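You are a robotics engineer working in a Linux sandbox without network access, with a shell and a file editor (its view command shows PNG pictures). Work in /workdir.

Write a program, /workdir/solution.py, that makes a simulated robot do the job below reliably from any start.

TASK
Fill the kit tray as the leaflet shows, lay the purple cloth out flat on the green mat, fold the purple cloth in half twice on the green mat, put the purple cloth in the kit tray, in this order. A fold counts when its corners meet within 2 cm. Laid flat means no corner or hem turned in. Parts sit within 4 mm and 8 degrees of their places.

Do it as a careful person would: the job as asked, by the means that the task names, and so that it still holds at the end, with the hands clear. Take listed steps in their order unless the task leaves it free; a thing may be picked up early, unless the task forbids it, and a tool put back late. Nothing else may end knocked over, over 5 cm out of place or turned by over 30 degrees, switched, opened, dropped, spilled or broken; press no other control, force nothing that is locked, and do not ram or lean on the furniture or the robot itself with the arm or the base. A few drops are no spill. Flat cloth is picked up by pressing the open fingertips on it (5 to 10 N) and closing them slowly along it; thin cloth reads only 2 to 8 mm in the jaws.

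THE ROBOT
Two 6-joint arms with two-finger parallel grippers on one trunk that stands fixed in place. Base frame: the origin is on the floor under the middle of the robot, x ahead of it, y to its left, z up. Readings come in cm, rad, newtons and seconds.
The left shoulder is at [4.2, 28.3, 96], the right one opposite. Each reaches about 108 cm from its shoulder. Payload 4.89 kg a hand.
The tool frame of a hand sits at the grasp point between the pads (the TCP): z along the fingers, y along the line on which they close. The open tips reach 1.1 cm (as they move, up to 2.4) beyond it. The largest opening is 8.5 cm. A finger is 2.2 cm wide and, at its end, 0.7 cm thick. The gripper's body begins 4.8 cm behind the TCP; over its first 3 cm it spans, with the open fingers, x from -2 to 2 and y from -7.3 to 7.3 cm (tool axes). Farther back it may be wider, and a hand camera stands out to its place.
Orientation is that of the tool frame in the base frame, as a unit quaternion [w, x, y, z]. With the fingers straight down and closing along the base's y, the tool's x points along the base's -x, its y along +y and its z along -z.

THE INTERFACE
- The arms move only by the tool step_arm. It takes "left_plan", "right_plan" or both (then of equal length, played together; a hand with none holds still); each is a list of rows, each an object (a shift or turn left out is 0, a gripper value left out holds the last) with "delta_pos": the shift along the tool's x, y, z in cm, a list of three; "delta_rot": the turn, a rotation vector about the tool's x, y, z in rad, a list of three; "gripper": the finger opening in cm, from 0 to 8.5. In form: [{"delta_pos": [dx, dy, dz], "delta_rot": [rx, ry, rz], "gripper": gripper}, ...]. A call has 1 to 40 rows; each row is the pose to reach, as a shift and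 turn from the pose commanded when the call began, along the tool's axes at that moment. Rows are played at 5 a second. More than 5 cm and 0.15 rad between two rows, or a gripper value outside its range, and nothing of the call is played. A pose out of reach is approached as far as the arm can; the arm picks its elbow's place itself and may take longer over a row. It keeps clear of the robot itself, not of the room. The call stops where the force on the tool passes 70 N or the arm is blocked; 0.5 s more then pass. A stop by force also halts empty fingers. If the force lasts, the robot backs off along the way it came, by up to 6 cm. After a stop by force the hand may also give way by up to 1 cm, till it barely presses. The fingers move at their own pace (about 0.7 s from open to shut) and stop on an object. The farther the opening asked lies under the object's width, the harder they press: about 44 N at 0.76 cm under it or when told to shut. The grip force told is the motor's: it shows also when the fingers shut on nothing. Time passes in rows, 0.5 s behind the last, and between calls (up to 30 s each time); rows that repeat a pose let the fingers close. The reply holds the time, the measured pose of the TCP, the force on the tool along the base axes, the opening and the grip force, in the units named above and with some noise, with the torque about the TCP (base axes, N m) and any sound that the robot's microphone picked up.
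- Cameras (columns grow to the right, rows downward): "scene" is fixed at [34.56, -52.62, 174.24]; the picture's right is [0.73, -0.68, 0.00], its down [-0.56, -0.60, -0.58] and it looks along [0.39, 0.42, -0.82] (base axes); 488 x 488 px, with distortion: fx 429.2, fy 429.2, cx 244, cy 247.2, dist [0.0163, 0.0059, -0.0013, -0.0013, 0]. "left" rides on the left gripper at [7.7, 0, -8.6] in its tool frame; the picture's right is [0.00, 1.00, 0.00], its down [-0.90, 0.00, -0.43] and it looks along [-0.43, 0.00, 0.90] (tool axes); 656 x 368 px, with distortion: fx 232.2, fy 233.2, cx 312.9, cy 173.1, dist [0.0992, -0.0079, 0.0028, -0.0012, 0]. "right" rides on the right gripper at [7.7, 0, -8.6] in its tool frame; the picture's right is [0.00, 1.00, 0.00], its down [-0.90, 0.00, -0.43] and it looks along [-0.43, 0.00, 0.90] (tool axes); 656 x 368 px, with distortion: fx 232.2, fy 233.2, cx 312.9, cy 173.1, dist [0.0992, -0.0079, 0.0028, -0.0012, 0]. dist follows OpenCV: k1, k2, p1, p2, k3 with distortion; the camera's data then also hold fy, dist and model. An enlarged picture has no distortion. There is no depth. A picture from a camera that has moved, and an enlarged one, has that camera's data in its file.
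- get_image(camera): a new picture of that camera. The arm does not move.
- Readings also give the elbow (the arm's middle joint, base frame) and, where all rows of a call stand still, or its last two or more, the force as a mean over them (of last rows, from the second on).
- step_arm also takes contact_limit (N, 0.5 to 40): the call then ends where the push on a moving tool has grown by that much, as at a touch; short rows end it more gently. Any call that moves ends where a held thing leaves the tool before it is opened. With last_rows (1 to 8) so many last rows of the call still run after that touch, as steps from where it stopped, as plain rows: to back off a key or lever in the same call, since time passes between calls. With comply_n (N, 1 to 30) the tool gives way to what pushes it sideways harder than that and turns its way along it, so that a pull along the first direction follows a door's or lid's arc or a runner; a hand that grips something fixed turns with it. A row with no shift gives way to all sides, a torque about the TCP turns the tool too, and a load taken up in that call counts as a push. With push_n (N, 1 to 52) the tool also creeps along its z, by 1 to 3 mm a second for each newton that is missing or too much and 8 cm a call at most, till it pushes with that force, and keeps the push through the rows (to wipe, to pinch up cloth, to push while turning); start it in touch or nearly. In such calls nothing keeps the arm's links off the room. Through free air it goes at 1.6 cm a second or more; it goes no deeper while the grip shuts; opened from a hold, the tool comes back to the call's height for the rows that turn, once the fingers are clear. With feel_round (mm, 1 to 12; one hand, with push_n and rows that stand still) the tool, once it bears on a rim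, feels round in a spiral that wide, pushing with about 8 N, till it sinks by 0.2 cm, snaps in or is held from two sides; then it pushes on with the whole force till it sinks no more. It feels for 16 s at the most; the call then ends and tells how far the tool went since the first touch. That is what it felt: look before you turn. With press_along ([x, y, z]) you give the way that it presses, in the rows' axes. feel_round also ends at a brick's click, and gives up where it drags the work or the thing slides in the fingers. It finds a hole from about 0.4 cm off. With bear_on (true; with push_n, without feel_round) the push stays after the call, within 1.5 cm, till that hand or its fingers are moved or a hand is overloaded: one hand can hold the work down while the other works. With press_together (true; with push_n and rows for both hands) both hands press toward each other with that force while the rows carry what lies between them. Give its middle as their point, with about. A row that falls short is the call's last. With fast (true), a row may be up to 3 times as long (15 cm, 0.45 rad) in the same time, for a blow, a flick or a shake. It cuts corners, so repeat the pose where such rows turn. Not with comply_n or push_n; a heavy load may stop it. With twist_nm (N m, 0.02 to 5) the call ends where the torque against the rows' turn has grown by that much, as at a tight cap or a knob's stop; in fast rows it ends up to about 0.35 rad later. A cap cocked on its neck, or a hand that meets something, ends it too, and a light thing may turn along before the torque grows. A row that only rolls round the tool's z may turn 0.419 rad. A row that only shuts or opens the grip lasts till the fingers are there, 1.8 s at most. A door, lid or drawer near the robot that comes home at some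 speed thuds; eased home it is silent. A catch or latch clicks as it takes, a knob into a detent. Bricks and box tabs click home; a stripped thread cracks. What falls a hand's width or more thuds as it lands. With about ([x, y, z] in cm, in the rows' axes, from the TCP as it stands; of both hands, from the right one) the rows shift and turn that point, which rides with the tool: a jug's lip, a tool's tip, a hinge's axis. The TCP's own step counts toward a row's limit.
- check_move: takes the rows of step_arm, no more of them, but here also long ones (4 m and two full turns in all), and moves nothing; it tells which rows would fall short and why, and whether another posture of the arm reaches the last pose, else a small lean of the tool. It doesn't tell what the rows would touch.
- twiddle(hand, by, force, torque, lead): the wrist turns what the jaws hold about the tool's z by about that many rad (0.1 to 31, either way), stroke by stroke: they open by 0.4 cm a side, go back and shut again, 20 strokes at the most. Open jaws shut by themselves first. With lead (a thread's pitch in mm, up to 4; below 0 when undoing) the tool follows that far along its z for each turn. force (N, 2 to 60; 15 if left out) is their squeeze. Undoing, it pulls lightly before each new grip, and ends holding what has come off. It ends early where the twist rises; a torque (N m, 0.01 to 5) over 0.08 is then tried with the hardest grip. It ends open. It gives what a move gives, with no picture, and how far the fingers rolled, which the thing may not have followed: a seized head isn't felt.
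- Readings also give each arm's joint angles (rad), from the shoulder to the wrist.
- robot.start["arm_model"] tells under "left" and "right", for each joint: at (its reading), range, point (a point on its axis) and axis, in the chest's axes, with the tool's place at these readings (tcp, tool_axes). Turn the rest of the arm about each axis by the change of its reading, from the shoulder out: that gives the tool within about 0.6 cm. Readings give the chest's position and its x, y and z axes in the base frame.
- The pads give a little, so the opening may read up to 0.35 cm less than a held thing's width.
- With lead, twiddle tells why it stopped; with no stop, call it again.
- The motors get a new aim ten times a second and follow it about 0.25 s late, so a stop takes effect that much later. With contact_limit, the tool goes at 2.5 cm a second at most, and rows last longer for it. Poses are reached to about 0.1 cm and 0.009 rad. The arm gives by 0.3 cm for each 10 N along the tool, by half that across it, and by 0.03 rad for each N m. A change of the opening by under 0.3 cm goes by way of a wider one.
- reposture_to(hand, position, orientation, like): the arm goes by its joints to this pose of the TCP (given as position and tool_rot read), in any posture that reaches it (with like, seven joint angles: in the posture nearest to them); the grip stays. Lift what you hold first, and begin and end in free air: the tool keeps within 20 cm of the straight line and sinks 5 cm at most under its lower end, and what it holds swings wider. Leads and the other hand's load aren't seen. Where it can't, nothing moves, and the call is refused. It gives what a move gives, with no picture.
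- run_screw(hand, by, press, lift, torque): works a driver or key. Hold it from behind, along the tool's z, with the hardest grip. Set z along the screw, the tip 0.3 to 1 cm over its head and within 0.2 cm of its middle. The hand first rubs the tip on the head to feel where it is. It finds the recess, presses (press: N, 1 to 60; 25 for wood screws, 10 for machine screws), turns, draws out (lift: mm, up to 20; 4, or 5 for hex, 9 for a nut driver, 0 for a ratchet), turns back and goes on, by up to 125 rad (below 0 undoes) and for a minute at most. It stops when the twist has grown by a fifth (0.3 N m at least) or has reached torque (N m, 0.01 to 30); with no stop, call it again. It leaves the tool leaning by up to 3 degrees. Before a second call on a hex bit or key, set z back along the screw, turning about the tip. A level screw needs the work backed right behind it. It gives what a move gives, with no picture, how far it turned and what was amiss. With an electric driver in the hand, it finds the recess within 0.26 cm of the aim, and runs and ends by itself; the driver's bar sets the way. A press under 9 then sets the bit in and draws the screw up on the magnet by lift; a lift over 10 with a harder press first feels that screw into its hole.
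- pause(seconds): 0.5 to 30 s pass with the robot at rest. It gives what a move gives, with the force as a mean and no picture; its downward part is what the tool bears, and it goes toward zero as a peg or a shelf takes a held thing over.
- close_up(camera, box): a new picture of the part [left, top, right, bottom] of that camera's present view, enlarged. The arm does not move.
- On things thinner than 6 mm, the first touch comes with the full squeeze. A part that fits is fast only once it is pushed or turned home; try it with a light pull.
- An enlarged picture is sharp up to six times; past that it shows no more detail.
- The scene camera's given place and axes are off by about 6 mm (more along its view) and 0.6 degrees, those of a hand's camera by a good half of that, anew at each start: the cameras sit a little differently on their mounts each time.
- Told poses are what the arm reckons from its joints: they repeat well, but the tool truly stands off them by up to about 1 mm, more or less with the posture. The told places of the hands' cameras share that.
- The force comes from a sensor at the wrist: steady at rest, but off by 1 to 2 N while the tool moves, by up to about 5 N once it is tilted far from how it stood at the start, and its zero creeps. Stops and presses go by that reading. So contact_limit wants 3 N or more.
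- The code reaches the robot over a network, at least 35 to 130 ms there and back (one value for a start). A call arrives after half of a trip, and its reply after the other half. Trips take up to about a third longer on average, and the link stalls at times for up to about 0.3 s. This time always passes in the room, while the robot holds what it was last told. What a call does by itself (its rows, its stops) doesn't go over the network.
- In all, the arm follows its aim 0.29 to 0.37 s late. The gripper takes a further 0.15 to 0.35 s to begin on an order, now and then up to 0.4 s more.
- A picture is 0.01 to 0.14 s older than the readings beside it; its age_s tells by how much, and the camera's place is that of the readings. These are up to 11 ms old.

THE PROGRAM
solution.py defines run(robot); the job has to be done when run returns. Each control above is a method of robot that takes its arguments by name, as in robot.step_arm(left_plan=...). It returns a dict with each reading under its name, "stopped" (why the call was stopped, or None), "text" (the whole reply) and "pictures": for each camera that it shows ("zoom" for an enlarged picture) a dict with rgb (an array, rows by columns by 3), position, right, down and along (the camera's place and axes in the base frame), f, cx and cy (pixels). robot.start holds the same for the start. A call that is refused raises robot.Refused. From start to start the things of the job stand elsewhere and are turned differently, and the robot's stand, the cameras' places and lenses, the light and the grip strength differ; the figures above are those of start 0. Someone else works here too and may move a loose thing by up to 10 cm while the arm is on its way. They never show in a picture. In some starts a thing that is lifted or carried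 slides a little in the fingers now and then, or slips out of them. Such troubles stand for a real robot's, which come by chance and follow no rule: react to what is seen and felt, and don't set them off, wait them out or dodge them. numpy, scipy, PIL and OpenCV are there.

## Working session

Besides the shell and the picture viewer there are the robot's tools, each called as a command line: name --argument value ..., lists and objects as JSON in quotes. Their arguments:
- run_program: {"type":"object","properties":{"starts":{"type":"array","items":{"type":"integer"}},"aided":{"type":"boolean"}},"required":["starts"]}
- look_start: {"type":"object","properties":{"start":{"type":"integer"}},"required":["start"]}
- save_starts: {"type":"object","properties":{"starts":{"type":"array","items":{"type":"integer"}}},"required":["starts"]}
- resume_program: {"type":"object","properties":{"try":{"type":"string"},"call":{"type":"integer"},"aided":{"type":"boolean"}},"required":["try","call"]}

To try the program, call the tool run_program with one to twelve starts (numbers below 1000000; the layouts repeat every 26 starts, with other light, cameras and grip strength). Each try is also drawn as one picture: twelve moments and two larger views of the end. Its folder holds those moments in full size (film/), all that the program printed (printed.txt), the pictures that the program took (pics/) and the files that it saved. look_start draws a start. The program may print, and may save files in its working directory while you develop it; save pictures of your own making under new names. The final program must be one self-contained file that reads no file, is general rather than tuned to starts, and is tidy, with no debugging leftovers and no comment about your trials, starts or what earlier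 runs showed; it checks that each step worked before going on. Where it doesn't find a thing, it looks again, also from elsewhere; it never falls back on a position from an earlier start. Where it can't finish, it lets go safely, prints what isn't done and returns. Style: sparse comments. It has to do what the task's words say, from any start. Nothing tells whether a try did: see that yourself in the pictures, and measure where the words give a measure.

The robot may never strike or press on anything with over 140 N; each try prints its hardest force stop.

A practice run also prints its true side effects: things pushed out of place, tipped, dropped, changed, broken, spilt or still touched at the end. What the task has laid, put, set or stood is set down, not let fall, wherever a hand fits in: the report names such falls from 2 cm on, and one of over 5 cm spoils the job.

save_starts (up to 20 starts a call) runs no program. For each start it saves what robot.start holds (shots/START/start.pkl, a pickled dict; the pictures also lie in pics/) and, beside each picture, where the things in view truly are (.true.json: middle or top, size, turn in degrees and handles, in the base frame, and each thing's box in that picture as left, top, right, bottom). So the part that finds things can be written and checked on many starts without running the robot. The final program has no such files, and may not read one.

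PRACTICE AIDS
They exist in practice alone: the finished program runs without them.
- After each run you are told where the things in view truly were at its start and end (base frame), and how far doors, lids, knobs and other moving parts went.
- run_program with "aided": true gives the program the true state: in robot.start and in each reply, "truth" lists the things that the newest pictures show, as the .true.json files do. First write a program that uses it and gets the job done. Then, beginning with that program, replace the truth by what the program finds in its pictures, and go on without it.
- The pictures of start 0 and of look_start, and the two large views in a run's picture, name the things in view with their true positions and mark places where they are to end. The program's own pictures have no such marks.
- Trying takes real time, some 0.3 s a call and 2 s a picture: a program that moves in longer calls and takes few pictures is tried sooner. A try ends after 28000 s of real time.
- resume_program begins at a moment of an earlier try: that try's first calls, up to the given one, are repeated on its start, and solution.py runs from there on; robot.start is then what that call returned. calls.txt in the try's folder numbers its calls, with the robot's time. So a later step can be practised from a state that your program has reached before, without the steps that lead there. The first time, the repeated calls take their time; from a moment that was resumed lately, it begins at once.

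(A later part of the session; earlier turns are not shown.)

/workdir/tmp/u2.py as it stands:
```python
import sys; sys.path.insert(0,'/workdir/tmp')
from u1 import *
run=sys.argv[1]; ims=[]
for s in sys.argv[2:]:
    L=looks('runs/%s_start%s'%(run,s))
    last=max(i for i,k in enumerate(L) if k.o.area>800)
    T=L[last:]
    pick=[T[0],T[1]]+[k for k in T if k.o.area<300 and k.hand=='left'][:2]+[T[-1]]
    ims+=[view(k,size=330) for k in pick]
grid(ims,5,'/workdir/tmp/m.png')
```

```bash
cd /workdir && cp solution.py src/old/release_068.py && sed -n 860,1290p solution.py
```

```text
            if grip.lean == 0 and (name in PARTS or self.reaches(*moved_with(grip.position, grip.rot, place, self.target(name)))):
                return grip
        return None

    def free_spots(self, name, place, margin):
        """Points of the bare table within easy reach, the nearest to a thing first."""
        points = [np.array([x, y, self.level]) for x in np.arange(self.edge + 6, self.edge + 38, 3.0) for y in self.mat.foot[1] - np.arange(22, 72, 3.0)]
        points = [point for point in points if self.reach.allows(point + 14 * UP, down_pose(), 2.0) and self.room(np.array([[*(point + UP), 0]]), [name]) > margin]
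        tray = self.places["tray"]
        return sorted((point for point in points if (np.abs(tray.local(point))[:2] > TRAY_SIZE[:2] / 2).any()), key=lambda point: np.linalg.norm(point - place.foot))

    def stages(self, name, place, point):
        """The places at a point of the table that bring a thing a step nearer to being packed, the best first."""
        if name == "block":
            return [Place(point, place.yaw + yaw) for yaw in (0, 0.6, -0.6, 1.2, -1.2)]
        if place.upright:
            return [Place(point, place.axes)]
        stood = turn(np.pi / 2 * unit(np.cross(place.axes[:, 2], UP))) @ place.axes
        return [Place(point, turn((self.reach.bearing(point) + off - angle_of(place.axes[:, 2])) * UP) @ stood) for off in (0, 0.6, -0.6)]

    def staging(self, name, place):
        """A grip for a thing that cannot go straight to the tray, and a free place from which it can."""
        grips = self.grips(name, place)
        for margin in (7.0, 4.5, 2.5) if grips else ():
            for point in self.free_spots(name, place, margin + 1.5)[:40]:
                for stage in self.stages(name, place, point):
                    shape = placed(thing_shape(name), stage.foot, stage.axes)
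                    if shape[:, 0].min() < self.edge + 3 or self.room(shape, [name]) < margin:
                        continue
                    for grip in grips:
                        end = moved_with(grip.position, grip.rot, place, stage)
                        if end[1][2, 2] < -0.55 and self.reaches(*end) and self.hand_room(*end, grip.width, [name]) > 1:
                            if self.direct_grip(name, stage):
                                return grip, stage
                            break
        if not place.upright:
            for point in self.free_spots(name, place, 11)[:60]:
                for side in (1.2, -1.2):
                    stage = place.changed(point + PARTS[name].radius * UP - place.foot, (self.reach.bearing(point) + side - angle_of(place.axes[:, 2])) * UP)
                    for grip in grips:
                        end = moved_with(grip.position, grip.rot, place, stage)
                        if self.reaches(*end) and self.hand_room(*end, grip.width, [name]) > 1 and any(later.lean < -0.8 and later.rot[:, 2] @ stage.axes[:, 2] < 0 for later in self.grips(name, stage)):
                            return grip, stage
        return None, None

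    def make_room(self, name):
        """For a thing that cannot be taken: pack a part that is in the way first, or else roll it aside."""
        place = self.places[name]
        shape = placed(thing_shape(name), place.foot, place.axes)
        self.waiting.add(name)
        near = {other: distances(other, self.places[other], shape[:, :3]).min() for other in self.loose() if other in self.places and other not in self.waiting}
        if name in PARTS and min(near.values(), default=np.inf) < 12:
            self.pack(min(near, key=near.get))
        elif place.upright or not self.roll_aside(name, place):
            raise Stuck(f"no way was found to take the {TITLES[name]}")

    def roll_aside(self, name, place):
        """Roll a lying part under the shut fingertips, away from what it lies against; False if they find no room."""
        across = unit(np.cross(place.axes[:, 2], UP))
        way = max((across, -across), key=lambda way: self.room(placed(thing_shape(name), place.foot + 1.5 * way, place.axes), [name]))
        top, bearing = place([0, 0, 3.2]) + PARTS[name].radius * UP, self.reach.bearing(place.foot)
        for off in (0, 0.4, -0.4, 0.8, -0.8):
            rot = self.reach.leaning(top, bearing + wrap(angle_of(way) + off - bearing, np.pi), ahead=TIP, spare=1.0)
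            if rot is not None and self.room(placed(hand_shape(0), top - tip_offset(rot), rot)[12:], [name]) > 0.3:
                position = top - tip_offset(rot)
                self.go(at(position, self.level + 19), rot, 0.0, speed=24)
                if not self.go(position + 1.5 * UP, speed=12, contact_limit=4) and self.go(position - UP, speed=2, contact_limit=3):
                    self.go(self.pose()[0] + 2.0 * way, speed=1.5, push_n=4)
                self.go(self.pose()[0] + 3 * UP, speed=4)
                return True
        return False

    def look_closely(self, name, place, spans, up_to=np.inf):
        camera = self.body.close_up("right", place(box_corners(SIZES[name] + 2)))
        return fit_block([camera], place, spans=spans) if name == "block" else fit_part(camera, place, name, up_to, spans)

    def pick(self, name, grip):
        """Take a thing, looking again on the way down; False if it has moved or is not in the fingers."""
        planned = self.places[name]
        self.go(at(grip.position, self.level + 19), grip.rot, grip.width, speed=24)
        self.go(at(grip.position, self.level + 14))
        place = self.look_closely(name, planned, (0.6, 0.3, 0.12))
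        if place.support < 0.45:
            return False
        position, rot = moved_with(grip.position, grip.rot, planned, place)
        self.go(at(position, self.level + 13.5), rot)
        if self.go(position, speed=12, contact_limit=4):
            return False
        last = self.look_closely(name, place, (0.4, 0.15), 3.0 if place.upright else np.inf)
        if last.support < 0.35 or np.linalg.norm(last.foot - place.foot) > 0.6:
            return False
        self.open(0)
        if not self.holds(name):
            self.open(grip.width)
            return False
        self.places[name], (position, rot) = place, self.pose()
        centred = rot.T @ (place.foot - position) * [1, 0, 1]
        self.in_hand = centred, rot.T @ place.axes
        return True

    def holds(self, name):
        return abs(self.body.opening("right") - SIZES[name][1]) < 0.6

    def carried(self):
        position, rot = self.pose()
        return Place(position + rot @ self.in_hand[0], rot @ self.in_hand[1])

    def look_at_held(self, name, also=np.zeros((0, 3))):
        """Measure how the thing sits in the fingers; gives the picture."""
        expected = self.carried()
        camera = self.body.close_up("right", np.vstack([expected(box_corners(SIZES[name] + [1, 1, 0])), also]))
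        if name == "block":
            place = fit_block([camera], expected, loose=(1, 1, 1, 0.1, 0.1, 0.05), spans=(0.8, 0.4, 0.2, 0.1))
        else:
            place = fit_part(camera, expected, name, 3.0, (0.8, 0.25, 0.1))
        position, rot = self.pose()
        if place.support > 0.45:
            self.in_hand = rot.T @ (place.foot - position), rot.T @ place.axes
        return camera

    def bring(self, name, place, height, **options):
        """Move the held thing to so high over a place."""
        position, rot = moved_with(*self.pose(), self.carried(), place)
        stopped = self.go(position + height * (place.axes[:, 2] if place.upright else UP), rot, **options)
        if not self.holds(name):
            raise Slipped
        return stopped

    def bring_over(self, name, place):
        """Lift the held thing clear of what lies on its way, and carry it over a place."""
        start = self.carried()
        way = np.linspace(start.foot, place.foot, 30)[:, :2]
        near = [other for other in self.places if other != name and np.linalg.norm(way - self.places[other].foot[:2], axis=1).min() < 9 + (SIZES[name][0] + SIZES[other][0]) / 2]
        top = max([self.level + 4.5] + [self.places[other].foot[2] + SIZES[other][2] for other in near]) + (2.0 if start.upright else 5.0)
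        self.bring(name, start, max(top - start.foot[2], 0), speed=12)
        self.bring(name, place, top - place.foot[2], speed=16)

    def release(self, name):
        self.open(SIZES[name][1] + 1.4)
        self.go(at(self.pose()[0], self.level + 15), speed=12)

    def set_down(self, name, place):
        self.bring_over(name, place)
        if name == "block":
            self.look_at_held(name)
        if not self.bring(name, place, 2.5, speed=12, contact_limit=4):
            self.bring(name, place, -1.5, speed=2, contact_limit=3)
        self.places[name] = place
        self.release(name)

    def feel_in(self, name, place, force):
        """Feel round for the opening on whose rim the held thing stands; gives its height over its place."""
        self.body.step(right_plan=[{}] * 3, push_n=force, feel_round=4)
        if not self.holds(name):
            raise Slipped
        return place.local(self.carried().foot)[2]

    def insert_block(self):
        """Lower the block into its slot; if an end stays up on the wall, lift it and try a little farther from that wall."""
        slot = self.target("block")
        self.bring_over("block", slot)
        self.bring("block", slot, 5.0, speed=10, contact_limit=4)
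        for shift in (0.22, 0.15, 0.15, 0.12, 0.12):
            self.look_at_held("block")
            self.bring("block", slot, 4.2, speed=6)
            self.bring("block", slot, 4.0)
            self.bring("block", slot, max(TRAY_SIZE[2] - FLOOR + 2.1 - self.in_hand[0][2], -0.3), speed=2, contact_limit=4)
            height = slot.local(self.carried().foot)[2]
            if height > 2.6:
                height = self.feel_in("block", slot, 8)
            self.look_at_held("block")
            rise = self.carried().axes[:, 0] @ slot.axes[:, 2]
            if abs(rise) < 0.045:
                return height < 1.6
            self.go(self.pose()[0] + 4 * UP, speed=6)
            slot = slot.changed(-np.sign(rise) * shift * slot.axes[:, 0])
        return False

    def hole_for(self, name):
        """The part's hole, turned so that the fingers close across the block."""
        hole = self.target(name)
        along = self.reach.bearing(hole.foot) + wrap(hole.yaw - self.reach.bearing(hole.foot), np.pi)
        return Place(hole.foot, hole.axes @ turn((self.carried().yaw + along - pose_angles(self.pose()[1])[0] - hole.yaw) * UP))

    def insert_part(self, name):
        hole = self.hole_for(name)
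        self.bring_over(name, hole)
        self.bring(name, hole, HOLE_DEPTH + 2.8, speed=10, contact_limit=4)
        before = self.carried()
        camera = self.look_at_held(name, hole(box_corners(np.array([8, 8, HOLE_DEPTH]))[4:]))
        block = fit_block([camera], self.places["block"], self.loose(), (1, 1, 0, 0, 0, 0.01), (0.4, 0.2, 0.08))
        if block.support < 0.15 or np.linalg.norm(self.carried().foot - before.foot) > 0.35:
            return False
        self.places["block"] = block
        hole = self.hole_for(name)
        self.bring(name, hole, HOLE_DEPTH + 1.3, speed=6, contact_limit=4)
        self.bring(name, hole, HOLE_DEPTH + 1.1, contact_limit=4)
        self.bring(name, hole, -0.8, speed=2, contact_limit=4)
        height = hole.local(self.carried().foot)[2]
        return height < 0.6 or self.feel_in(name, hole, 10) < 1.3

    def confirm(self, name):
        """Whether the pictures show a thing in its place in the tray."""
        self.places[name] = target = self.target(name)
        if name in PARTS:
            camera = self.body.close_up("right", target(box_corners(SIZES[name] + 2)))
            return shows_part(camera, target, name)
        cameras = []
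        for side in (-7, 7):
            self.hover(target.foot + side * heading(self.reach.bearing(target.foot) + np.pi / 2), 22)
            cameras.append(self.body.close_up("right", target(box_corners(BLOCK_SIZE + 2))))
        self.places[name] = place = fit_block(cameras, target, loose=(1, 1, 0.5, 0, 0, 0.1), spans=(0.5, 0.25, 0.1), outer=False)
        return place.support > 0.5 and np.abs(target.local(place.foot)).max() < 0.6

    def missing(self):
        """The parts that are not seen in their holes, from either side."""
        names, block = list(PARTS), self.places["block"].foot
        for side in (7, -7):
            if names:
                self.hover(block + side * heading(self.reach.bearing(block) + np.pi / 2), 26)
                names = [name for name in names if not self.confirm(name)]
        return names

    def pack(self, name):
        for _ in range(16):
            place = self.locate(name, self.loose())
            grip, stage = self.direct_grip(name, place), None
            if grip is None:
                grip, stage = self.staging(name, place)
            if grip is None:
                self.make_room(name)
                continue
            try:
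                if not self.pick(name, grip):
                    continue
                if stage is not None:
                    self.set_down(name, stage)
                    continue
                if self.insert_block() if name == "block" else self.insert_part(name):
                    self.release(name)
                    if self.confirm(name):
                        return self.packed.append(name)
                else:
                    self.set_down(name, Place(*moved_with(self.carried().foot, self.carried().axes, Place(*self.pose()), Place(grip.position, grip.rot))))
                self.ready_tray()
            except Slipped:
                self.fallen.add(name)
                del self.places[name]
                self.rise()
                self.body.robot.pause(seconds=2)
        raise Stuck(f"the {TITLES[name]} is not in its place")

    def fill(self):
        self.search(["tray", *self.loose()])
        self.ready_tray()
        self.pack("block")
        while self.loose():
            if any(name not in self.places for name in self.loose()):
                self.search(self.loose())
            self.pack(min(self.loose(), key=lambda name: min([grip.cost for grip in self.grips(name, self.places[name])] + [50]) if name in self.places else 99))

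    def ready_tray(self):
        """Find the tray, and pull it nearer if its holes would lie beyond the upright hand's reach."""
        tray = self.locate("tray", self.loose())
        shifts = sorted((np.array([x, y, 0]) for x in np.arange(-18, 0.1) for y in np.arange(-10, 6.1)), key=np.linalg.norm)
        for margin in (1.5, 0.5):
            for shift in shifts:
                if all(self.reach.allows(tray([x, SLOT, 13.5]) + shift, down_pose(), max(margin, 0.5) if shift.any() else 0.3) for x in (-7.6, 7.82)):
                    outline = placed(thing_shape("tray"), tray.foot + shift, tray.axes)
                    if not shift.any():
                        return
                    if outline[:, 0].min() > self.edge - 6 and self.room(outline, ["tray", *self.packed]) > margin:
                        return self.move_tray(tray.changed(shift))
        raise Stuck("the tray is out of reach")

    def tray_stations(self, tray, goal, outward):
        """(place, lift) on the tray's way; to get on to the mat, the wall facing outward leads with a corner and is lifted."""
        stations = [(resting(goal, self.mat), 0.0)]
        if overlap(tray, self.mat) > 1 or overlap(goal, self.mat) < -1:
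            return stations
        for swing in (0, 0.25, -0.25):
            entry = Place(goal.foot, tray.yaw + swing)
            corners = box_corners(TRAY_SIZE)[:4]
            ahead, own = entry(corners)[:, 1], corners @ heading(outward) > 0
            if ahead[own].max() > ahead[~own].max() + 4.2:
                entry = entry.changed([0, -max(overlap(entry, self.mat) - 2.5, 0), 0])
                return [(tray, 1.2), (entry, 1.2), (resting(entry, self.mat), 0.0)] + stations
        return None

    def wall_grip(self, tray, goal):
        """The best grip on a wall of the tray's large compartment, and the hand's poses from there to the goal."""
        walls = [((x, 0.11 - TRAY_SIZE[1] / 2), -np.pi / 2) for x in (0, -4, 4, -8, 8)]
        walls += [((side * (TRAY_SIZE[0] / 2 - 0.11), y), np.pi * (side < 0)) for side in (1, -1) for y in (2, -2, -6, -10)]
        found, way = [], unit(goal.foot - tray.foot)
        for point, outward in walls:
            stations = self.tray_stations(tray, goal, outward)
            for yaw in wrap(tray.yaw + outward + np.array([1, -1]) * np.pi / 2) if stations else ():
                for lean in (0, 0.15, 0.3):
                    rot = down_pose(yaw, lean, yaw + np.pi * (np.cos(yaw - self.reach.bearing(tray.foot)) < 0))
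                    position = tray([*point, WALL_GRIP - TIP]) - TIP * rot[:, 2]
                    poses = [(position, rot)] + [moved_with(position, rot, tray, place.changed(lift * UP)) for place, lift in stations]
                    room = min(self.hand_room(position, rot, 2.6, ["tray"]), self.hand_room(*poses[-1], 2.6, ["tray", *self.packed]))
                    if room > 0.5 and all(self.reaches(*pose) for pose in poses):
                        lever = abs(np.cross(position - tray([0, 2, 0]), way)[2])
                        found.append((0.05 * lever - way @ heading(tray.yaw + outward) + 0.1 * abs(yaw) + 3 * lean + max(2 - room, 0), poses))
                        break
        if not found:
            raise Stuck("no wall of the tray can be taken")
        return min(found, key=lambda grip: grip[0])[1]

    def move_tray(self, goal):
        """Take the tray by a wall and slide it to a place on the table."""
        for _ in range(5):
            tray = self.places["tray"]
            if np.linalg.norm(goal.foot - tray.foot) < 1.2 and abs(wrap(goal.yaw - tray.yaw)) < 0.12:
                return
            (position, rot), *poses = self.wall_grip(tray, goal)
            self.go(at(position, self.level + 20), rot, 2.6, speed=24)
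            self.go(position + 11 * UP)
            if not self.go(position, contact_limit=4):
                self.open(0)
                if self.body.opening("right") > 0.1:
                    self.home = self.home or tray
                    self.body.move({"right": [(*pose, None) for pose in poses]}, speed=2.5, contact_limit=15)
                    self.note("tray", resting(Place(*moved_with(tray.foot, tray.axes, Place(position, rot), Place(*self.pose()))), self.mat))
                self.open(2.6)
            self.locate("tray")
        raise Stuck("the tray could not be moved")

    def aside(self, tray):
        corners = tray(box_corners(TRAY_SIZE)) - tray.foot
        return Place([self.edge + 3 - corners[:, 0].min(), min(self.mat.foot[1] - 32, -22) - corners[:, 1].max(), self.level], tray.yaw)

    def clear_mat(self):
        """Slide the tray aside so that the cloth has room."""
        self.move_tray(self.aside(self.locate("tray")))

    def put_tray_back(self):
        self.locate("tray")
        self.move_tray(self.home or self.places["tray"])


def purple_mask(rgb):
    r, g, b = np.moveaxis(smooth(rgb) + 4, -1, 0)
    mask = cv2.morphologyEx(((b > 1.19 * g) & (r > g) & (b - g > 8)).astype(np.uint8), cv2.MORPH_OPEN, np.ones((3, 3), np.uint8))
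    return cv2.morphologyEx(mask, cv2.MORPH_CLOSE, np.ones((3, 3), np.uint8))


class Outline:
    """The cloth's outline on the table, counter-clockwise, with its salient points."""

    def __init__(self, points):
        if cv2.contourArea(points.astype(np.float32), oriented=True) < 0:
            points = points[::-1]
        run = np.concatenate([[0], np.cumsum(np.linalg.norm(np.diff(points, axis=0, append=points[:1]), axis=1))])
        even = np.arange(0, run[-1], 0.1)
        self.points = np.column_stack([np.interp(even, run[:-1], points[:, k], period=run[-1]) for k in (0, 1)])
        contour = self.points.astype(np.float32)
        moments = cv2.moments(contour)
        self.area = moments["m00"]
        self.centre = np.array([moments["m10"], moments["m01"]]) / self.area
        self.tips = self.find_tips()

    def find_tips(self):
        def sides(span):
            back, ahead = np.roll(self.points, span, 0) - self.points, np.roll(self.points, -span, 0) - self.points
            return np.arctan2(ahead[:, 1], ahead[:, 0]), np.arctan2(back[:, 1], back[:, 0])

        def opening(span):
            ahead, back = sides(span)
            return (back - ahead) % (2 * np.pi)

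        wide, close = opening(40), opening(12)
        sharp = 0.6 * wide + 0.4 * close
        tips = []
        for i in np.flatnonzero((sharp == minimum_filter1d(sharp, 71, mode="wrap")) & (sharp < 2.65)):
            tips.append(SimpleNamespace(index=i, point=self.points[i], angle=wide[i], close=close[i], inward=heading(sides(40)[0][i] + wide[i] / 2)[:2]))
        return tips

    def between(self, first, second):
        """How far the outline from one tip to the next lies outside their chord, point by point."""
        part = np.roll(self.points, -first.index, 0)[:(second.index - first.index) % len(self.points)]
        along = unit(second.point - first.point)
        return (part - first.point) @ np.array([along[1], -along[0]])

    def straight_run(self, tip, way):
        """A place shortly before the end of the straight side that leaves a tip, or None if it is short."""
        order = (tip.index + way * np.arange(min(320, len(self.points) // 2))) % len(self.points)
        part, count = self.points[order], 30
        for count in range(30, len(part), 5):
            along = unit(part[count] - part[10])
            if np.abs((part[10:count] - part[10]) @ np.array([along[1], -along[0]])).max() > 0.8:
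                break
        if count < 160:
            return None
        along = way * unit(part[count - 25] - part[count - 60])
        return SimpleNamespace(index=order[count - 35], point=part[count - 35], inward=np.array([-along[1], along[0]]))

    def inside(self, point):
        return cv2.pointPolygonTest(self.points.astype(np.float32), (float(point[0]), float(point[1])), True)

    def quad(self):
        """Corners of the four straight sides that fit best, and the outline's largest step off them."""
        corners = cv2.boxPoints(cv2.minAreaRect(self.points.astype(np.float32))).astype(float)
        if cv2.contourArea(corners.astype(np.float32), oriented=True) < 0:
            corners = corners[::-1]
        for _ in range(3):
            along = np.array([unit(v) for v in np.roll(corners, -1, 0) - corners])
            off = np.abs(np.einsum("nkj,kj->nk", self.points[:, None] - corners, along[:, ::-1] * [1, -1]))
            lines = []
            for k in range(4):
                near = self.points[off.argmin(1) == k]
                if len(near) < 20:
                    return corners, np.inf
                lines.append(cv2.fitLine(near.astype(np.float32), cv2.DIST_HUBER, 0.2, 0.01, 0.01).ravel().astype(float))
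            for k in range(4):
                a, b = lines[k - 1], lines[k]
                steps = np.linalg.lstsq(np.column_stack([a[:2], -b[:2]]), b[2:] - a[2:], rcond=None)[0]
                corners[k] = a[2:] + steps[0] * a[:2]
        return corners, off.min(1).max()

    def sides(self):
        corners = self.quad()[0]
        return np.linalg.norm(corners - np.roll(corners, 1, 0), axis=1)

    def flaws(self):
        """For each corner of the quad, how far the outline near it strays from the straight sides, or how blunt it is."""
        corners = self.quad()[0]
        across = np.array([unit(v) for v in np.roll(corners, -1, 0) - corners])[:, ::-1] * [1, -1]
        off = np.abs(np.einsum("nkj,kj->nk", self.points[:, None] - corners, across)).min(1)
        apart = np.linalg.norm(self.points[:, None] - corners, axis=-1)
```

```bash
cd /workdir && tail -130 solution.py; cut -c1-170 runs/068_start115/calls.txt | tail -45; ls runs/068_start115/pics | tail -12; cut -c1-150 runs/068_start116/calls.txt | tail -12
```

```text
            along, across = (outline.points - end) @ way, (outline.points - end) @ [-way[1], way[0]]
            hem = along[(np.abs(across) < 1.0) & (np.abs(along) < 3.0)]
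            if len(hem):
                return -np.median(hem)
        return 0.0

    def fold_again(self, outline):
        """Turn the strip to lie toward the robot and carry its near end over on to the far one; False if it was not taken."""
        body, lane = self.body, np.clip(0, self.mat[1] - 8, self.mat[1] + 8)
        if np.ptp(outline.points[:, 1]) > np.ptp(outline.points[:, 0]):
            self.slide(outline.quad()[0].mean(0), far_heading(outline), np.array([self.edge + 18, lane]), np.pi / 2)
            outline = self.look()
        outline = self.to_edge(outline, SIDE, lane)
        if outline is None:
            return False
        way, across = heading(far_heading(outline))[:2], heading(far_heading(outline) + np.pi / 2)[:2]
        ends = {hand: corner - OUTWARD[hand] * 1.8 * across for hand, corner in zip(HANDS, far_corners(outline))}
        free = {hand: (end[0] - self.edge + SHUT[-1][0]) / way[0] for hand, end in ends.items()}
        starts = {hand: ends[hand] - free[hand] * way for hand in HANDS}
        spans = {hand: 2 * free[hand] - SIDE - FLAP for hand in HANDS}
        rots = self.clamp({hand: start[1] for hand, start in starts.items()}, SPLAY)
        if rots is None:
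            return False
        last = next((pitch for pitch in np.arange(1.8, 0.4, -0.04) if all(
            body.reach[hand].allows(*jaw_goal(at(starts[hand] + (spans[hand] + 5) * way, self.level + z), rots[hand], pitch)[:2]) for hand in HANDS for z in (1, 6))), 0.4)

        def arc(angles):
            self.carry({hand: [jaw_goal(at(starts[hand] + spans[hand] * (1 - np.cos(angle)) / 2 * way, self.level + 1.3 + 10 * np.sin(angle)), rots[hand], min(0.8 * angle, last))
                               for angle in angles] for hand in HANDS}, speed=8)

        arc(np.linspace(0.1, np.pi / 2, 7))
        for hand in HANDS:
            spans[hand] -= 2 * self.drawn_back(hand, ends[hand], way)
        arc(np.linspace(np.pi / 2, np.pi, 7)[1:])
        body.move({hand: [jaw_goal(at(starts[hand] + (spans[hand] + ahead) * way, self.level + z), rots[hand], last, grip) for ahead, z, grip in BRUSH] for hand in HANDS}, speed=4)
        return True

    def stow(self, outline):
        """Take the folded cloth by its fold and draw it over the rim into the tray; False if it was not taken."""
        body, outline = self.body, self.to_edge(outline, SIDE / 2, outline.centre[1])
        if outline is None:
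            return False
        body.go("left", REST["left"], down_pose(), speed=24)
        tray, y = self.kit.locate("tray"), outline.centre[1] - 1.0
        rots = self.clamp({"right": y})
        if rots is None:
            return False
        self.carry({"right": [jaw_goal(np.array([self.edge + x, y, self.level + z]), rots["right"], pitch) for x, z, pitch in ((0, 4, 0.5), (3, 10, 1.0), (8, 17, 1.2), (8, 26, 1.2))]}, speed=10)
        yaw = wrap(tray.yaw + np.pi / 2 - 0.3, np.pi) + 0.3
        way = heading(yaw - np.pi / 2)
        rim = tray([0, COMPARTMENT, FLOOR]) - TRAY_SIZE[0] / 2 * way
        self.carry({"right": [self.carried("right", rim + s * way + z * UP, yaw) for s, z in RIM_PATH]}, speed=10)
        self.let_go(["right"], 3.0)
        self.where = tray.foot[:2]
        return True

    def in_tray(self):
        tray = self.kit.locate("tray")
        outline = cloth_outline(self.body.picture("right"), self.level + 0.1)
        if outline is None:
            return False
        outline = self.look_closely("right", outline)
        return self.is_folded(outline, 2, LEEWAY, FLOOR) and np.abs((outline.points - tray([0, COMPARTMENT, 0])[:2]) @ tray.axes[:2, :2]).max() < 10.9

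    def advance(self, outline, folds):
        """Take the next step with the cloth, which has had so many folds; gives their new number, 3 once it is in the tray."""
        if self.wipe_corners(outline):
            return 0
        if self.is_flat(outline):
            self.trail, self.released, self.failed, self.best, self.stale = None, [], [], 0.0, 0
            if self.on_mat(outline):
                self.rubs = 0
                return int(self.fold_once(outline))
            self.recentre(outline)
        elif folds == 1 and self.is_folded(outline, 1, self.leeway):
            return 1 + self.fold_again(outline)
        elif folds == 2 and self.is_folded(outline, 2, self.leeway) and self.on_mat(outline):
            return 2 if not self.stow(outline) else 3 * self.in_tray()
        elif folds and outline.points[:, 0].min() < self.edge + 1 and outline.quad()[1] < 1.5:
            start = side_middle(outline, 0) - [SLIDE_INSET, 0]
            self.slide(start, 0.0, start + [7, 0], 0.0)
            return folds
        else:
            self.open_further(outline)
        return 0

    def finish(self, folds=0):
        """Work on the cloth until it is in the tray; the checks, strict at first, get more leeway as the steps add up."""
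        for step in range(120):
            self.leeway = np.interp(step, (30, 100), (1.0, LEEWAY))
            try:
                folds = self.advance(self.look(), folds)
            except (Slipped, self.body.robot.Refused):
                self.set_down()
                folds, self.trail, self.released, self.failed = 0, None, [], self.failed + self.taken
            if folds == 3:
                return
        raise Stuck("the purple cloth is not folded and in the tray")


def stand_back(body, level):
    """Set down what a hand still grips, and take both hands out of the way."""
    for hand in HANDS:
        if body.state[hand + "_grip_force"] > 5 and body.opening(hand) > 0.03:
            body.go(hand, at(body.p(hand), level + TIP), contact_limit=3)
            body.step(**{hand + "_plan": [{"gripper": min(body.opening(hand) + 2.0, 8.5)}]})
        if body.p(hand)[2] < level + 20:
            body.go(hand, at(body.p(hand), level + 20))
        body.go(hand, REST[hand], down_pose(), speed=24)


def run(robot):
    body, kit = Body(robot), None
    undone = ["fill the kit tray", "lay the cloth flat, fold it twice and put it in the tray", "put the tray back and look it over"]
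    try:
        kit = Kit(body, *survey(body))
        kit.fill()
        undone.pop(0)
        kit.clear_mat()
        folder = Folder(kit)
        folder.finish()
        undone.pop(0)
        kit.put_tray_back()
        undone = [] if folder.in_tray() else ["the purple cloth no longer lies folded in the tray"]
        undone += [f"the {TITLES[name]} is not seen in its hole" for name in kit.missing()]
    except (Stuck, robot.Refused) as trouble:
        print(f"Stopped: {trouble}.")
    if kit is not None:
        stand_back(body, kit.level)
    print("Not done: " + "; ".join(undone) + "." if undone else "Done.")
39 79.7 s step_arm
40 81.3 s step_arm
41 82.8 s step_arm
42 84.6 s step_arm
43 84.7 s get_image
44 86.9 s step_arm
45 87.0 s get_image
46 89.1 s step_arm
47 90.2 s step_arm
48 90.3 s close_up
49 91.3 s step_arm
50 95.7 s step_arm
51 95.8 s close_up
52 97.8 s step_arm
53 99.6 s step_arm
54 104.4 s step_arm
55 105.3 s step_arm
56 107.9 s pause
57 112.5 s step_arm
58 112.5 s get_image
59 114.9 s step_arm
60 115.0 s get_image
61 117.7 s step_arm
62 117.8 s get_image
63 120.0 s step_arm
64 120.1 s get_image
65 123.1 s step_arm
66 123.2 s get_image
67 126.2 s step_arm
68 126.3 s get_image
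69 128.6 s step_arm
70 128.6 s get_image
71 130.7 s step_arm
72 130.8 s get_image
73 133.2 s step_arm
74 133.3 s get_image
75 135.6 s step_arm
76 135.6 s get_image
77 138.1 s step_arm
78 138.2 s get_image
79 140.4 s step_arm
80 140.5 s get_image
81 141.7 s step_arm
82 142.7 s step_arm
83 144.8 s step_arm
087_right.json
087_right.png
089_right.json
089_right.png
091_right.json
091_right.png
094_right.json
094_right.png
096_right.json
096_right.png
098_right.json
098_right.png
417 778.6 s step_arm
418 780.1 s step_arm
419 781.4 s step_arm
420 782.6 s step_arm
421 784.4 s step_arm
422 784.5 s get_image
423 784.9 s get_image
424 785.0 s close_up
425 785.9 s step_arm
426 786.0 s get_image
427 787.1 s step_arm
428 789.1 s step_arm
```

View /workdir/runs/068_start115/film.png

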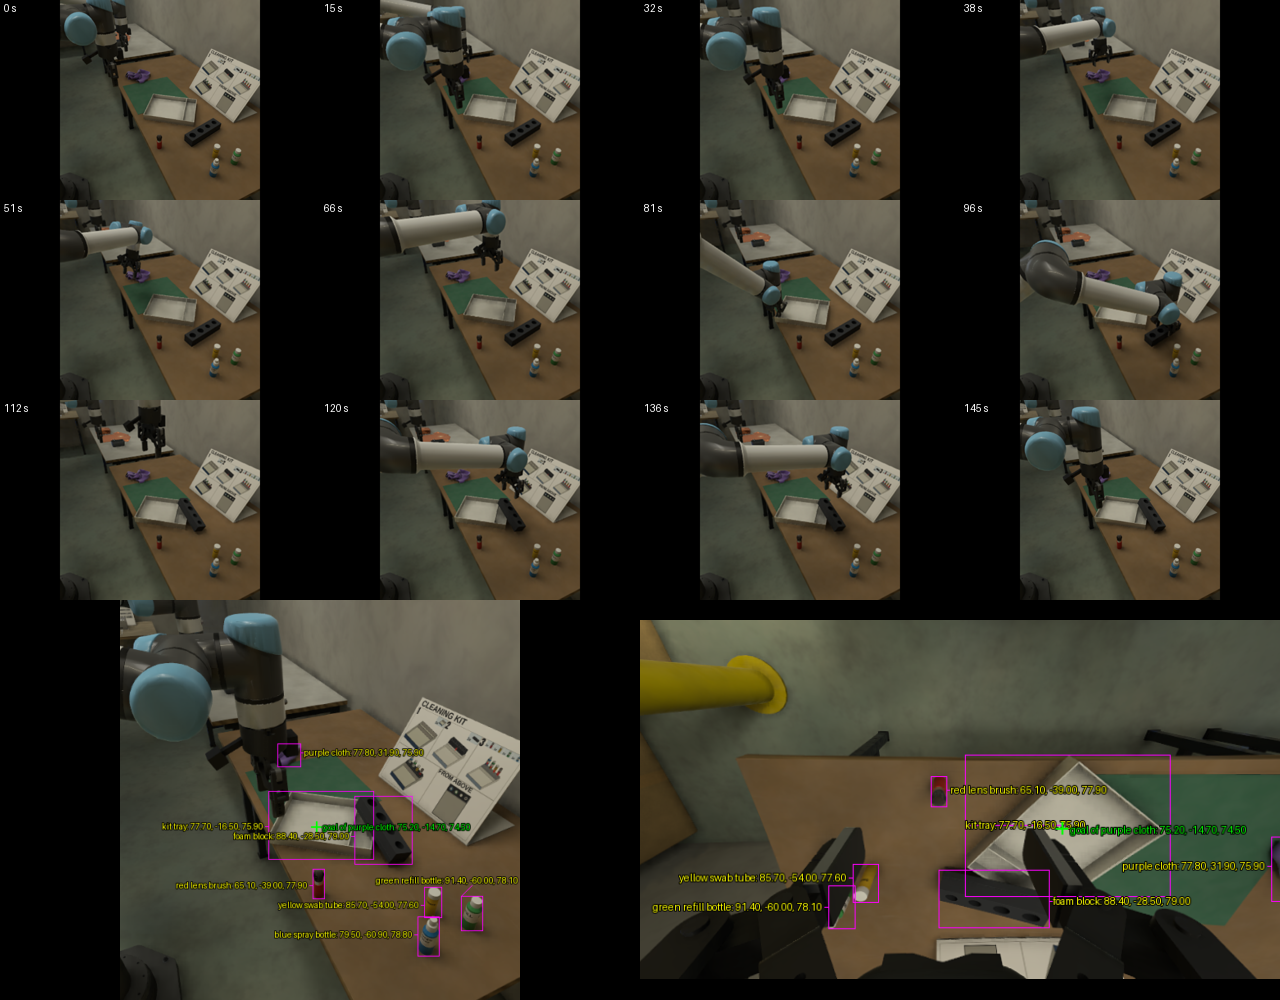

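View /workdir/runs/068_start116/film.png

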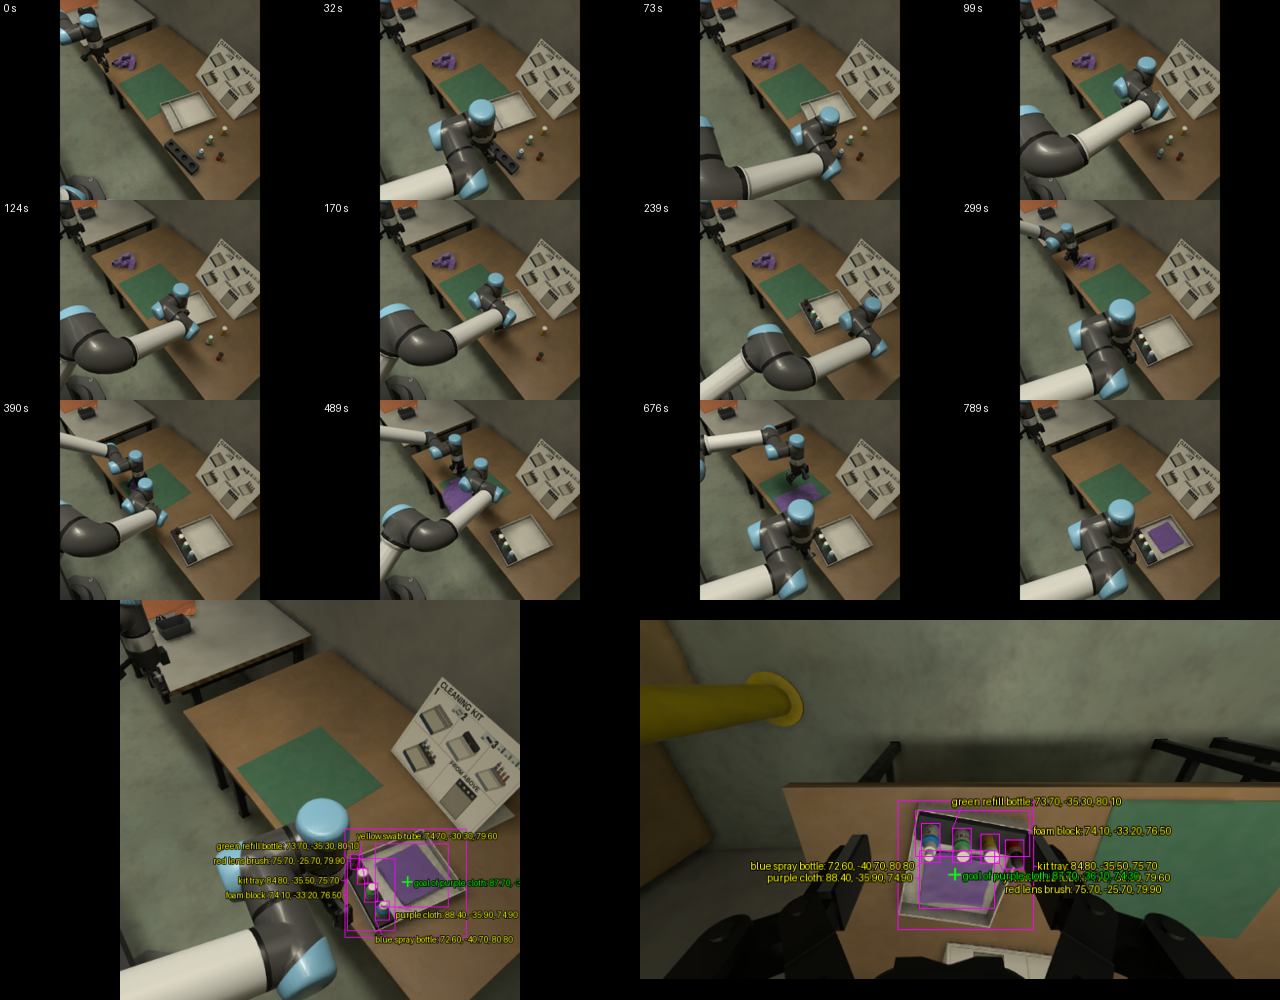

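```bash
cd /workdir && (timeout 100 python3 tmp/u1.py 068 119 > tmp/o119.txt 2>&1 & timeout 100 python3 tmp/u1.py 068 122 > tmp/o122.txt 2>&1 & timeout 100 python3 tmp/u2.py 068 117 118 120 121 123 124 125 126 > tmp/ou2.txt 2>&1; wait); cut -c1-2500 tmp/o119.txt; cut -c1-2500 tmp/o122.txt; tail -5 tmp/ou2.txt | cut -c1-400; for s in 115 116 117 118 119 120 121 122 123 124 125 126; do echo -n "$s pauses: "; grep -c pause runs/068_start$s/calls.txt; done; grep -n "pause" solution.py; cat tmp/u10.py
```

```text
119 120 224 442 715 660 743 582 847(1.32) 851(1.63) 744 852(1.53) 852(1.33) 648 655 579 612 741 720 839(1.70) 837 753 842 840 348 485 640 375 736 710 823 823 327 320 288 317 520 306 431 602 544 817 775 829 812 724 834 827(1.99) 575 811 823 730 824 821 319 322 383 369 290 524 731 723 826 829(1.88) 748 682 788 801 573 834(1.39) 838(1.16) 731 837(1.54) 837(1.24) 700 739 672 774 341 420 692 638 755 665 756 711 654 823 822 511 768 681 772 589 823(1.92) 830(1.96) 743 827(1.85) 829 741 828(1.82) 829 269 270 293 337 185 310 287 438 450 370 611 758 651 840(1.91) 840(1.73) 732 840(1.40) 839(1.67) 700 673
122 123 208 374 374 350 579 664 564 863(0.79) 859(0.90) 448(0.64) 437(0.40) 424(0.94) 220(0.41) 214(0.68) T274 300 272 201 352 298 328 370 587 631 761 705 856(1.65) 706 665 767 323 322 718 726 695 858(1.36) 557 844(1.36) 754 855(1.34) 398 350 415 593 758 649 862(1.48) 572 856(1.63) 754 859(1.76) 519 786 757 861(1.77) 862(1.69) 835(1.37) 747 863(1.37) 774 711 863 865(1.38) 262 593 707 670 758 820 834(1.89) 846 853(1.16) 745 861(1.19) 863(1.25) 756 728 852 857(1.70) 579 849(1.90) 850(1.75) 756 850(1.78) 851(1.71) 549 856(1.91) 856(1.81) 763 858(1.83) 859(1.71) 756 685 843 864(1.31) 263 347 304 205 216 279 582 732 741 853(1.33) 858(1.53) 756 719 857(1.46) 863(1.36) 712 683 402 220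 364 462 303 272 356 517 746 662 745
115 pauses: 1
116 pauses: 0
117 pauses: 0
118 pauses: 0
119 pauses: 0
120 pauses: 0
121 pauses: 1
122 pauses: 0
123 pauses: 0
124 pauses: 0
125 pauses: 0
126 pauses: 0
1109:                self.body.robot.pause(seconds=2)
import sys; sys.path.insert(0,'/workdir/tmp')
from u1 import *
F=S.Folder.__new__(S.Folder); F.leeway=1.0
for s in sys.argv[2:]:
    out=[]
    for k in looks('runs/%s_start%s'%(sys.argv[1],s)):
        F.level=k.level; o=k.o
        fl=F.is_flat(o)
        if o.area>0.9*S.SIDE**2 and o.quad()[1]<3: out.append('%d%s%s'%(o.area,'F' if fl else '','w'*int((S.corner_shades(o,k.level+0.1)>0.14).sum())))
        elif fl: out.append('FLAT?')
        elif k.hand=='right': out.append('T' if F.is_folded(o,2,S.LEEWAY,S.FLOOR) else 't-')
        elif o.quad()[1]<1.5 and F.is_folded(o,1,1.0): out.append('1')
        elif o.quad()[1]<1.5 and F.is_folded(o,2,1.0): out.append('2')
    print(s,' '.join(out))
```

```bash
cd /workdir && grep -n "def is_flat" -A62 solution.py; grep -n "def open_further" -A50 solution.py; grep -n "def wipe_corners" -A30 solution.py
```

```text
1741:    def is_flat(self, outline):
1742-        amiss = max((1 - outline.area / SIDE ** 2) / 0.045, np.abs(outline.sides() - SIDE).max() / 1.15, outline.flaws().max() / 0.68)
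1743-        return amiss < self.leeway and outline.gaps().max() < 0.8
1744-
1745-    def lay_down(self, corner, outward):
1746-        """Sweep shut fingertips outward over a standing corner and press it flat."""
1747-        body, path = self.body, [at(corner - inset * outward, self.level + z) for inset, z in WIPE]
1748-        options = [(cost + 0.05 * (hand == "right"), hand, rot) for hand in HANDS for cost, rot in self.pinch_poses(hand, path[-1][:2], angle_of(outward) + np.pi / 2)]
1749-        if not options:
1750-            return
1751-        _, hand, rot = min(options, key=lambda option: option[0])
1752-        self.withdraw()
1753-        if hand == "right":
1754-            body.go("left", REST["left"], down_pose(), speed=24)
1755-        if self.come_down({hand: (path[0][:2], rot)}, 0.0, WIPE[0][1]):
1756-            body.move({hand: [tip_goal(point, rot) for point in path[1:]]}, speed=5)
1757-            self.press([hand], 5)
1758-            body.go(hand, body.p(hand) + 4 * UP, speed=10)
1759-
1760-    def wipe_corners(self, outline):
1761-        """Lay down the standing corners of a nearly flat cloth; False if there are none, or if that was just tried."""
1762-        (corners, off), standing = outline.quad(), []
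1763-        if not self.wiped and outline.area > 0.9 * SIDE ** 2 and off < 3:
1764-            standing = corners[(corner_shades(outline, self.level + 0.1) > 0.14) & (corners[:, 0] > self.edge + 1)]
1765-        for corner in standing:
1766-            self.lay_down(corner, unit(corner - outline.centre))
1767-        self.wiped = len(standing) > 0
1768-        return self.wiped
1769-
1770-    def smooth_out(self, outline):
1771-        """Draw a nearly flat cloth over the table's edge, so that what is turned in hangs out or trails; False if that is no use."""
1772-        (corners, off), lengths = outline.quad(), outline.sides()
1773-        if outline.area < 0.78 * SIDE ** 2 or off > 3 or lengths.min() < 22 or lengths.max() > SIDE + 2:
1774-            return False
1775-        short = SIDE - lengths[np.argsort(np.abs(corners - np.roll(corners, 1, 0))[:, 0])[2:]].min()
1776-        if self.rubs > (short > 1.2):
1777-            return False
1778-        way = angle_of(side_middle(outline, np.pi) - side_middle(outline, 0))
1779-        self.slide(side_middle(outline, np.pi) - 7 * heading(way)[:2], way, np.array([self.edge + 2.5, self.mat[1]]), np.pi)
1780-        self.rubs, self.trail = self.rubs + 1, None
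1781-        return True
1782-
1783-    def open_further(self, outline):
1784-        """One step toward a flat cloth."""
1785-        if self.slides < 2 and self.pull_in(outline):
1786-            self.slides += 1
1787-            return
1788-        self.slides = 0
1789-        if self.smooth_out(outline):
1790-            return
1791-        self.best, self.stale, self.rubs = max(self.best, outline.area), 0 if outline.area > self.best + 25 else self.stale + 1, 0
1792-        choice = None
1793-        if self.stale < 4 and (self.trail is not None or outline.area > 0.6 * SIDE ** 2):
1794-            for worth, first, second in self.pairs(outline)[:6]:
1795-                plan = self.plan_pair(first, second) if choice is None or worth > choice[0] else None
1796-                if plan is not None and worth - 0.25 * plan.cost > (0.2 if choice is None else choice[0]):
1797-                    choice = worth - 0.25 * plan.cost, plan
1798-        if choice is None:
1799-            self.best, self.stale = 0.0, 0
1800-            self.shake_out(outline)
1801-        else:
1802-            self.spread(choice[1])
1803-
1783:    def open_further(self, outline):
1784-        """One step toward a flat cloth."""
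1785-        if self.slides < 2 and self.pull_in(outline):
1786-            self.slides += 1
1787-            return
1788-        self.slides = 0
1789-        if self.smooth_out(outline):
1790-            return
1791-        self.best, self.stale, self.rubs = max(self.best, outline.area), 0 if outline.area > self.best + 25 else self.stale + 1, 0
1792-        choice = None
1793-        if self.stale < 4 and (self.trail is not None or outline.area > 0.6 * SIDE ** 2):
1794-            for worth, first, second in self.pairs(outline)[:6]:
1795-                plan = self.plan_pair(first, second) if choice is None or worth > choice[0] else None
1796-                if plan is not None and worth - 0.25 * plan.cost > (0.2 if choice is None else choice[0]):
1797-                    choice = worth - 0.25 * plan.cost, plan
1798-        if choice is None:
1799-            self.best, self.stale = 0.0, 0
1800-            self.shake_out(outline)
1801-        else:
1802-            self.spread(choice[1])
1803-
1804-
1805-FOLD_BIAS, FOLD_HEIGHT, OVERHANG, SPLAY, FLAP, JAWS = 0.2, 18.0, 3.0, 0.2, 1.7, 7.5
1806-LEEWAY = 1.5
1807-EDGE_PATH = ((-2.5, 18), (-2.5, 9), (4, 5), (11, 3), (17.5, 1.2))
1808-# The lower fingertip's way: how far before the table's edge, how high, the tool's pitch and the opening.
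1809-APPROACH = ((6, 18, 0.7, JAWS), (5, 4, 0.25, JAWS), (3.5, -5.0, 0.05, JAWS))
1810-SCOOP = [(back, z, 0, JAWS) for back, z in ((-1.6, -5.0), (-1.6, -4.2), (-0.7, -3.45), (0.55, -3.25), (1.1, -2.2), (1.5, -0.8), (1.3, 0.1))]
1811-SHUT = [(1.3 - 0.07 * k, 0.1 + 0.02 * k, 0, JAWS * (1 - k / 10)) for k in range(1, 11)]
1812-BRUSH = ((0, 1.4, 0.8), (0, 1.5, 1.6), (0, 1.6, 2.4), (0, 1.7, 3.0), (0, 1.7, 3.0), (0.8, 2.3, 3.0), (2.6, 1.7, 3.0), (3.5, 2.2, 3.0), (3.5, 4, 3.0))
1813-RIM_PATH = ((-4, 26), (-4, 18), (-3, 13), (2, 11.5), (7, 9), (11, 5.5), (13.5, 3), (15, 1.6))
1814-
1815-
1816-def jaw_goal(tip, rot, pitch=0.0, grip=None):
1817-    """The pose, pitched forward from rot, that has the tip of the lower finger at a point."""
1818-    finger = [0, -(grip or 0) / 2 * np.sign(rot[2, 1]), tip_reach(grip or 0)]
1819-    rot = turn(pitch * heading(np.pi / 2)) @ rot
1820-    return tip - rot @ finger, rot, grip
1821-
1822-
1823-def far_corners(outline):
1824-    """The two far corners, the left one first."""
1825-    corners = outline.quad()[0]
1826-    return np.array(sorted(corners[np.argsort(corners[:, 0])[2:]], key=lambda corner: -corner[1]))
1827-
1828-
1829-def far_heading(outline):
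1830-    return angle_of(side_middle(outline, 0) - side_middle(outline, np.pi))
1831-
1832-
1833-class Folder(Spreader):
1760:    def wipe_corners(self, outline):
1761-        """Lay down the standing corners of a nearly flat cloth; False if there are none, or if that was just tried."""
1762-        (corners, off), standing = outline.quad(), []
1763-        if not self.wiped and outline.area > 0.9 * SIDE ** 2 and off < 3:
1764-            standing = corners[(corner_shades(outline, self.level + 0.1) > 0.14) & (corners[:, 0] > self.edge + 1)]
1765-        for corner in standing:
1766-            self.lay_down(corner, unit(corner - outline.centre))
1767-        self.wiped = len(standing) > 0
1768-        return self.wiped
1769-
1770-    def smooth_out(self, outline):
1771-        """Draw a nearly flat cloth over the table's edge, so that what is turned in hangs out or trails; False if that is no use."""
1772-        (corners, off), lengths = outline.quad(), outline.sides()
1773-        if outline.area < 0.78 * SIDE ** 2 or off > 3 or lengths.min() < 22 or lengths.max() > SIDE + 2:
1774-            return False
1775-        short = SIDE - lengths[np.argsort(np.abs(corners - np.roll(corners, 1, 0))[:, 0])[2:]].min()
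1776-        if self.rubs > (short > 1.2):
1777-            return False
1778-        way = angle_of(side_middle(outline, np.pi) - side_middle(outline, 0))
1779-        self.slide(side_middle(outline, np.pi) - 7 * heading(way)[:2], way, np.array([self.edge + 2.5, self.mat[1]]), np.pi)
1780-        self.rubs, self.trail = self.rubs + 1, None
1781-        return True
1782-
1783-    def open_further(self, outline):
1784-        """One step toward a flat cloth."""
1785-        if self.slides < 2 and self.pull_in(outline):
1786-            self.slides += 1
1787-            return
1788-        self.slides = 0
1789-        if self.smooth_out(outline):
1790-            return
```

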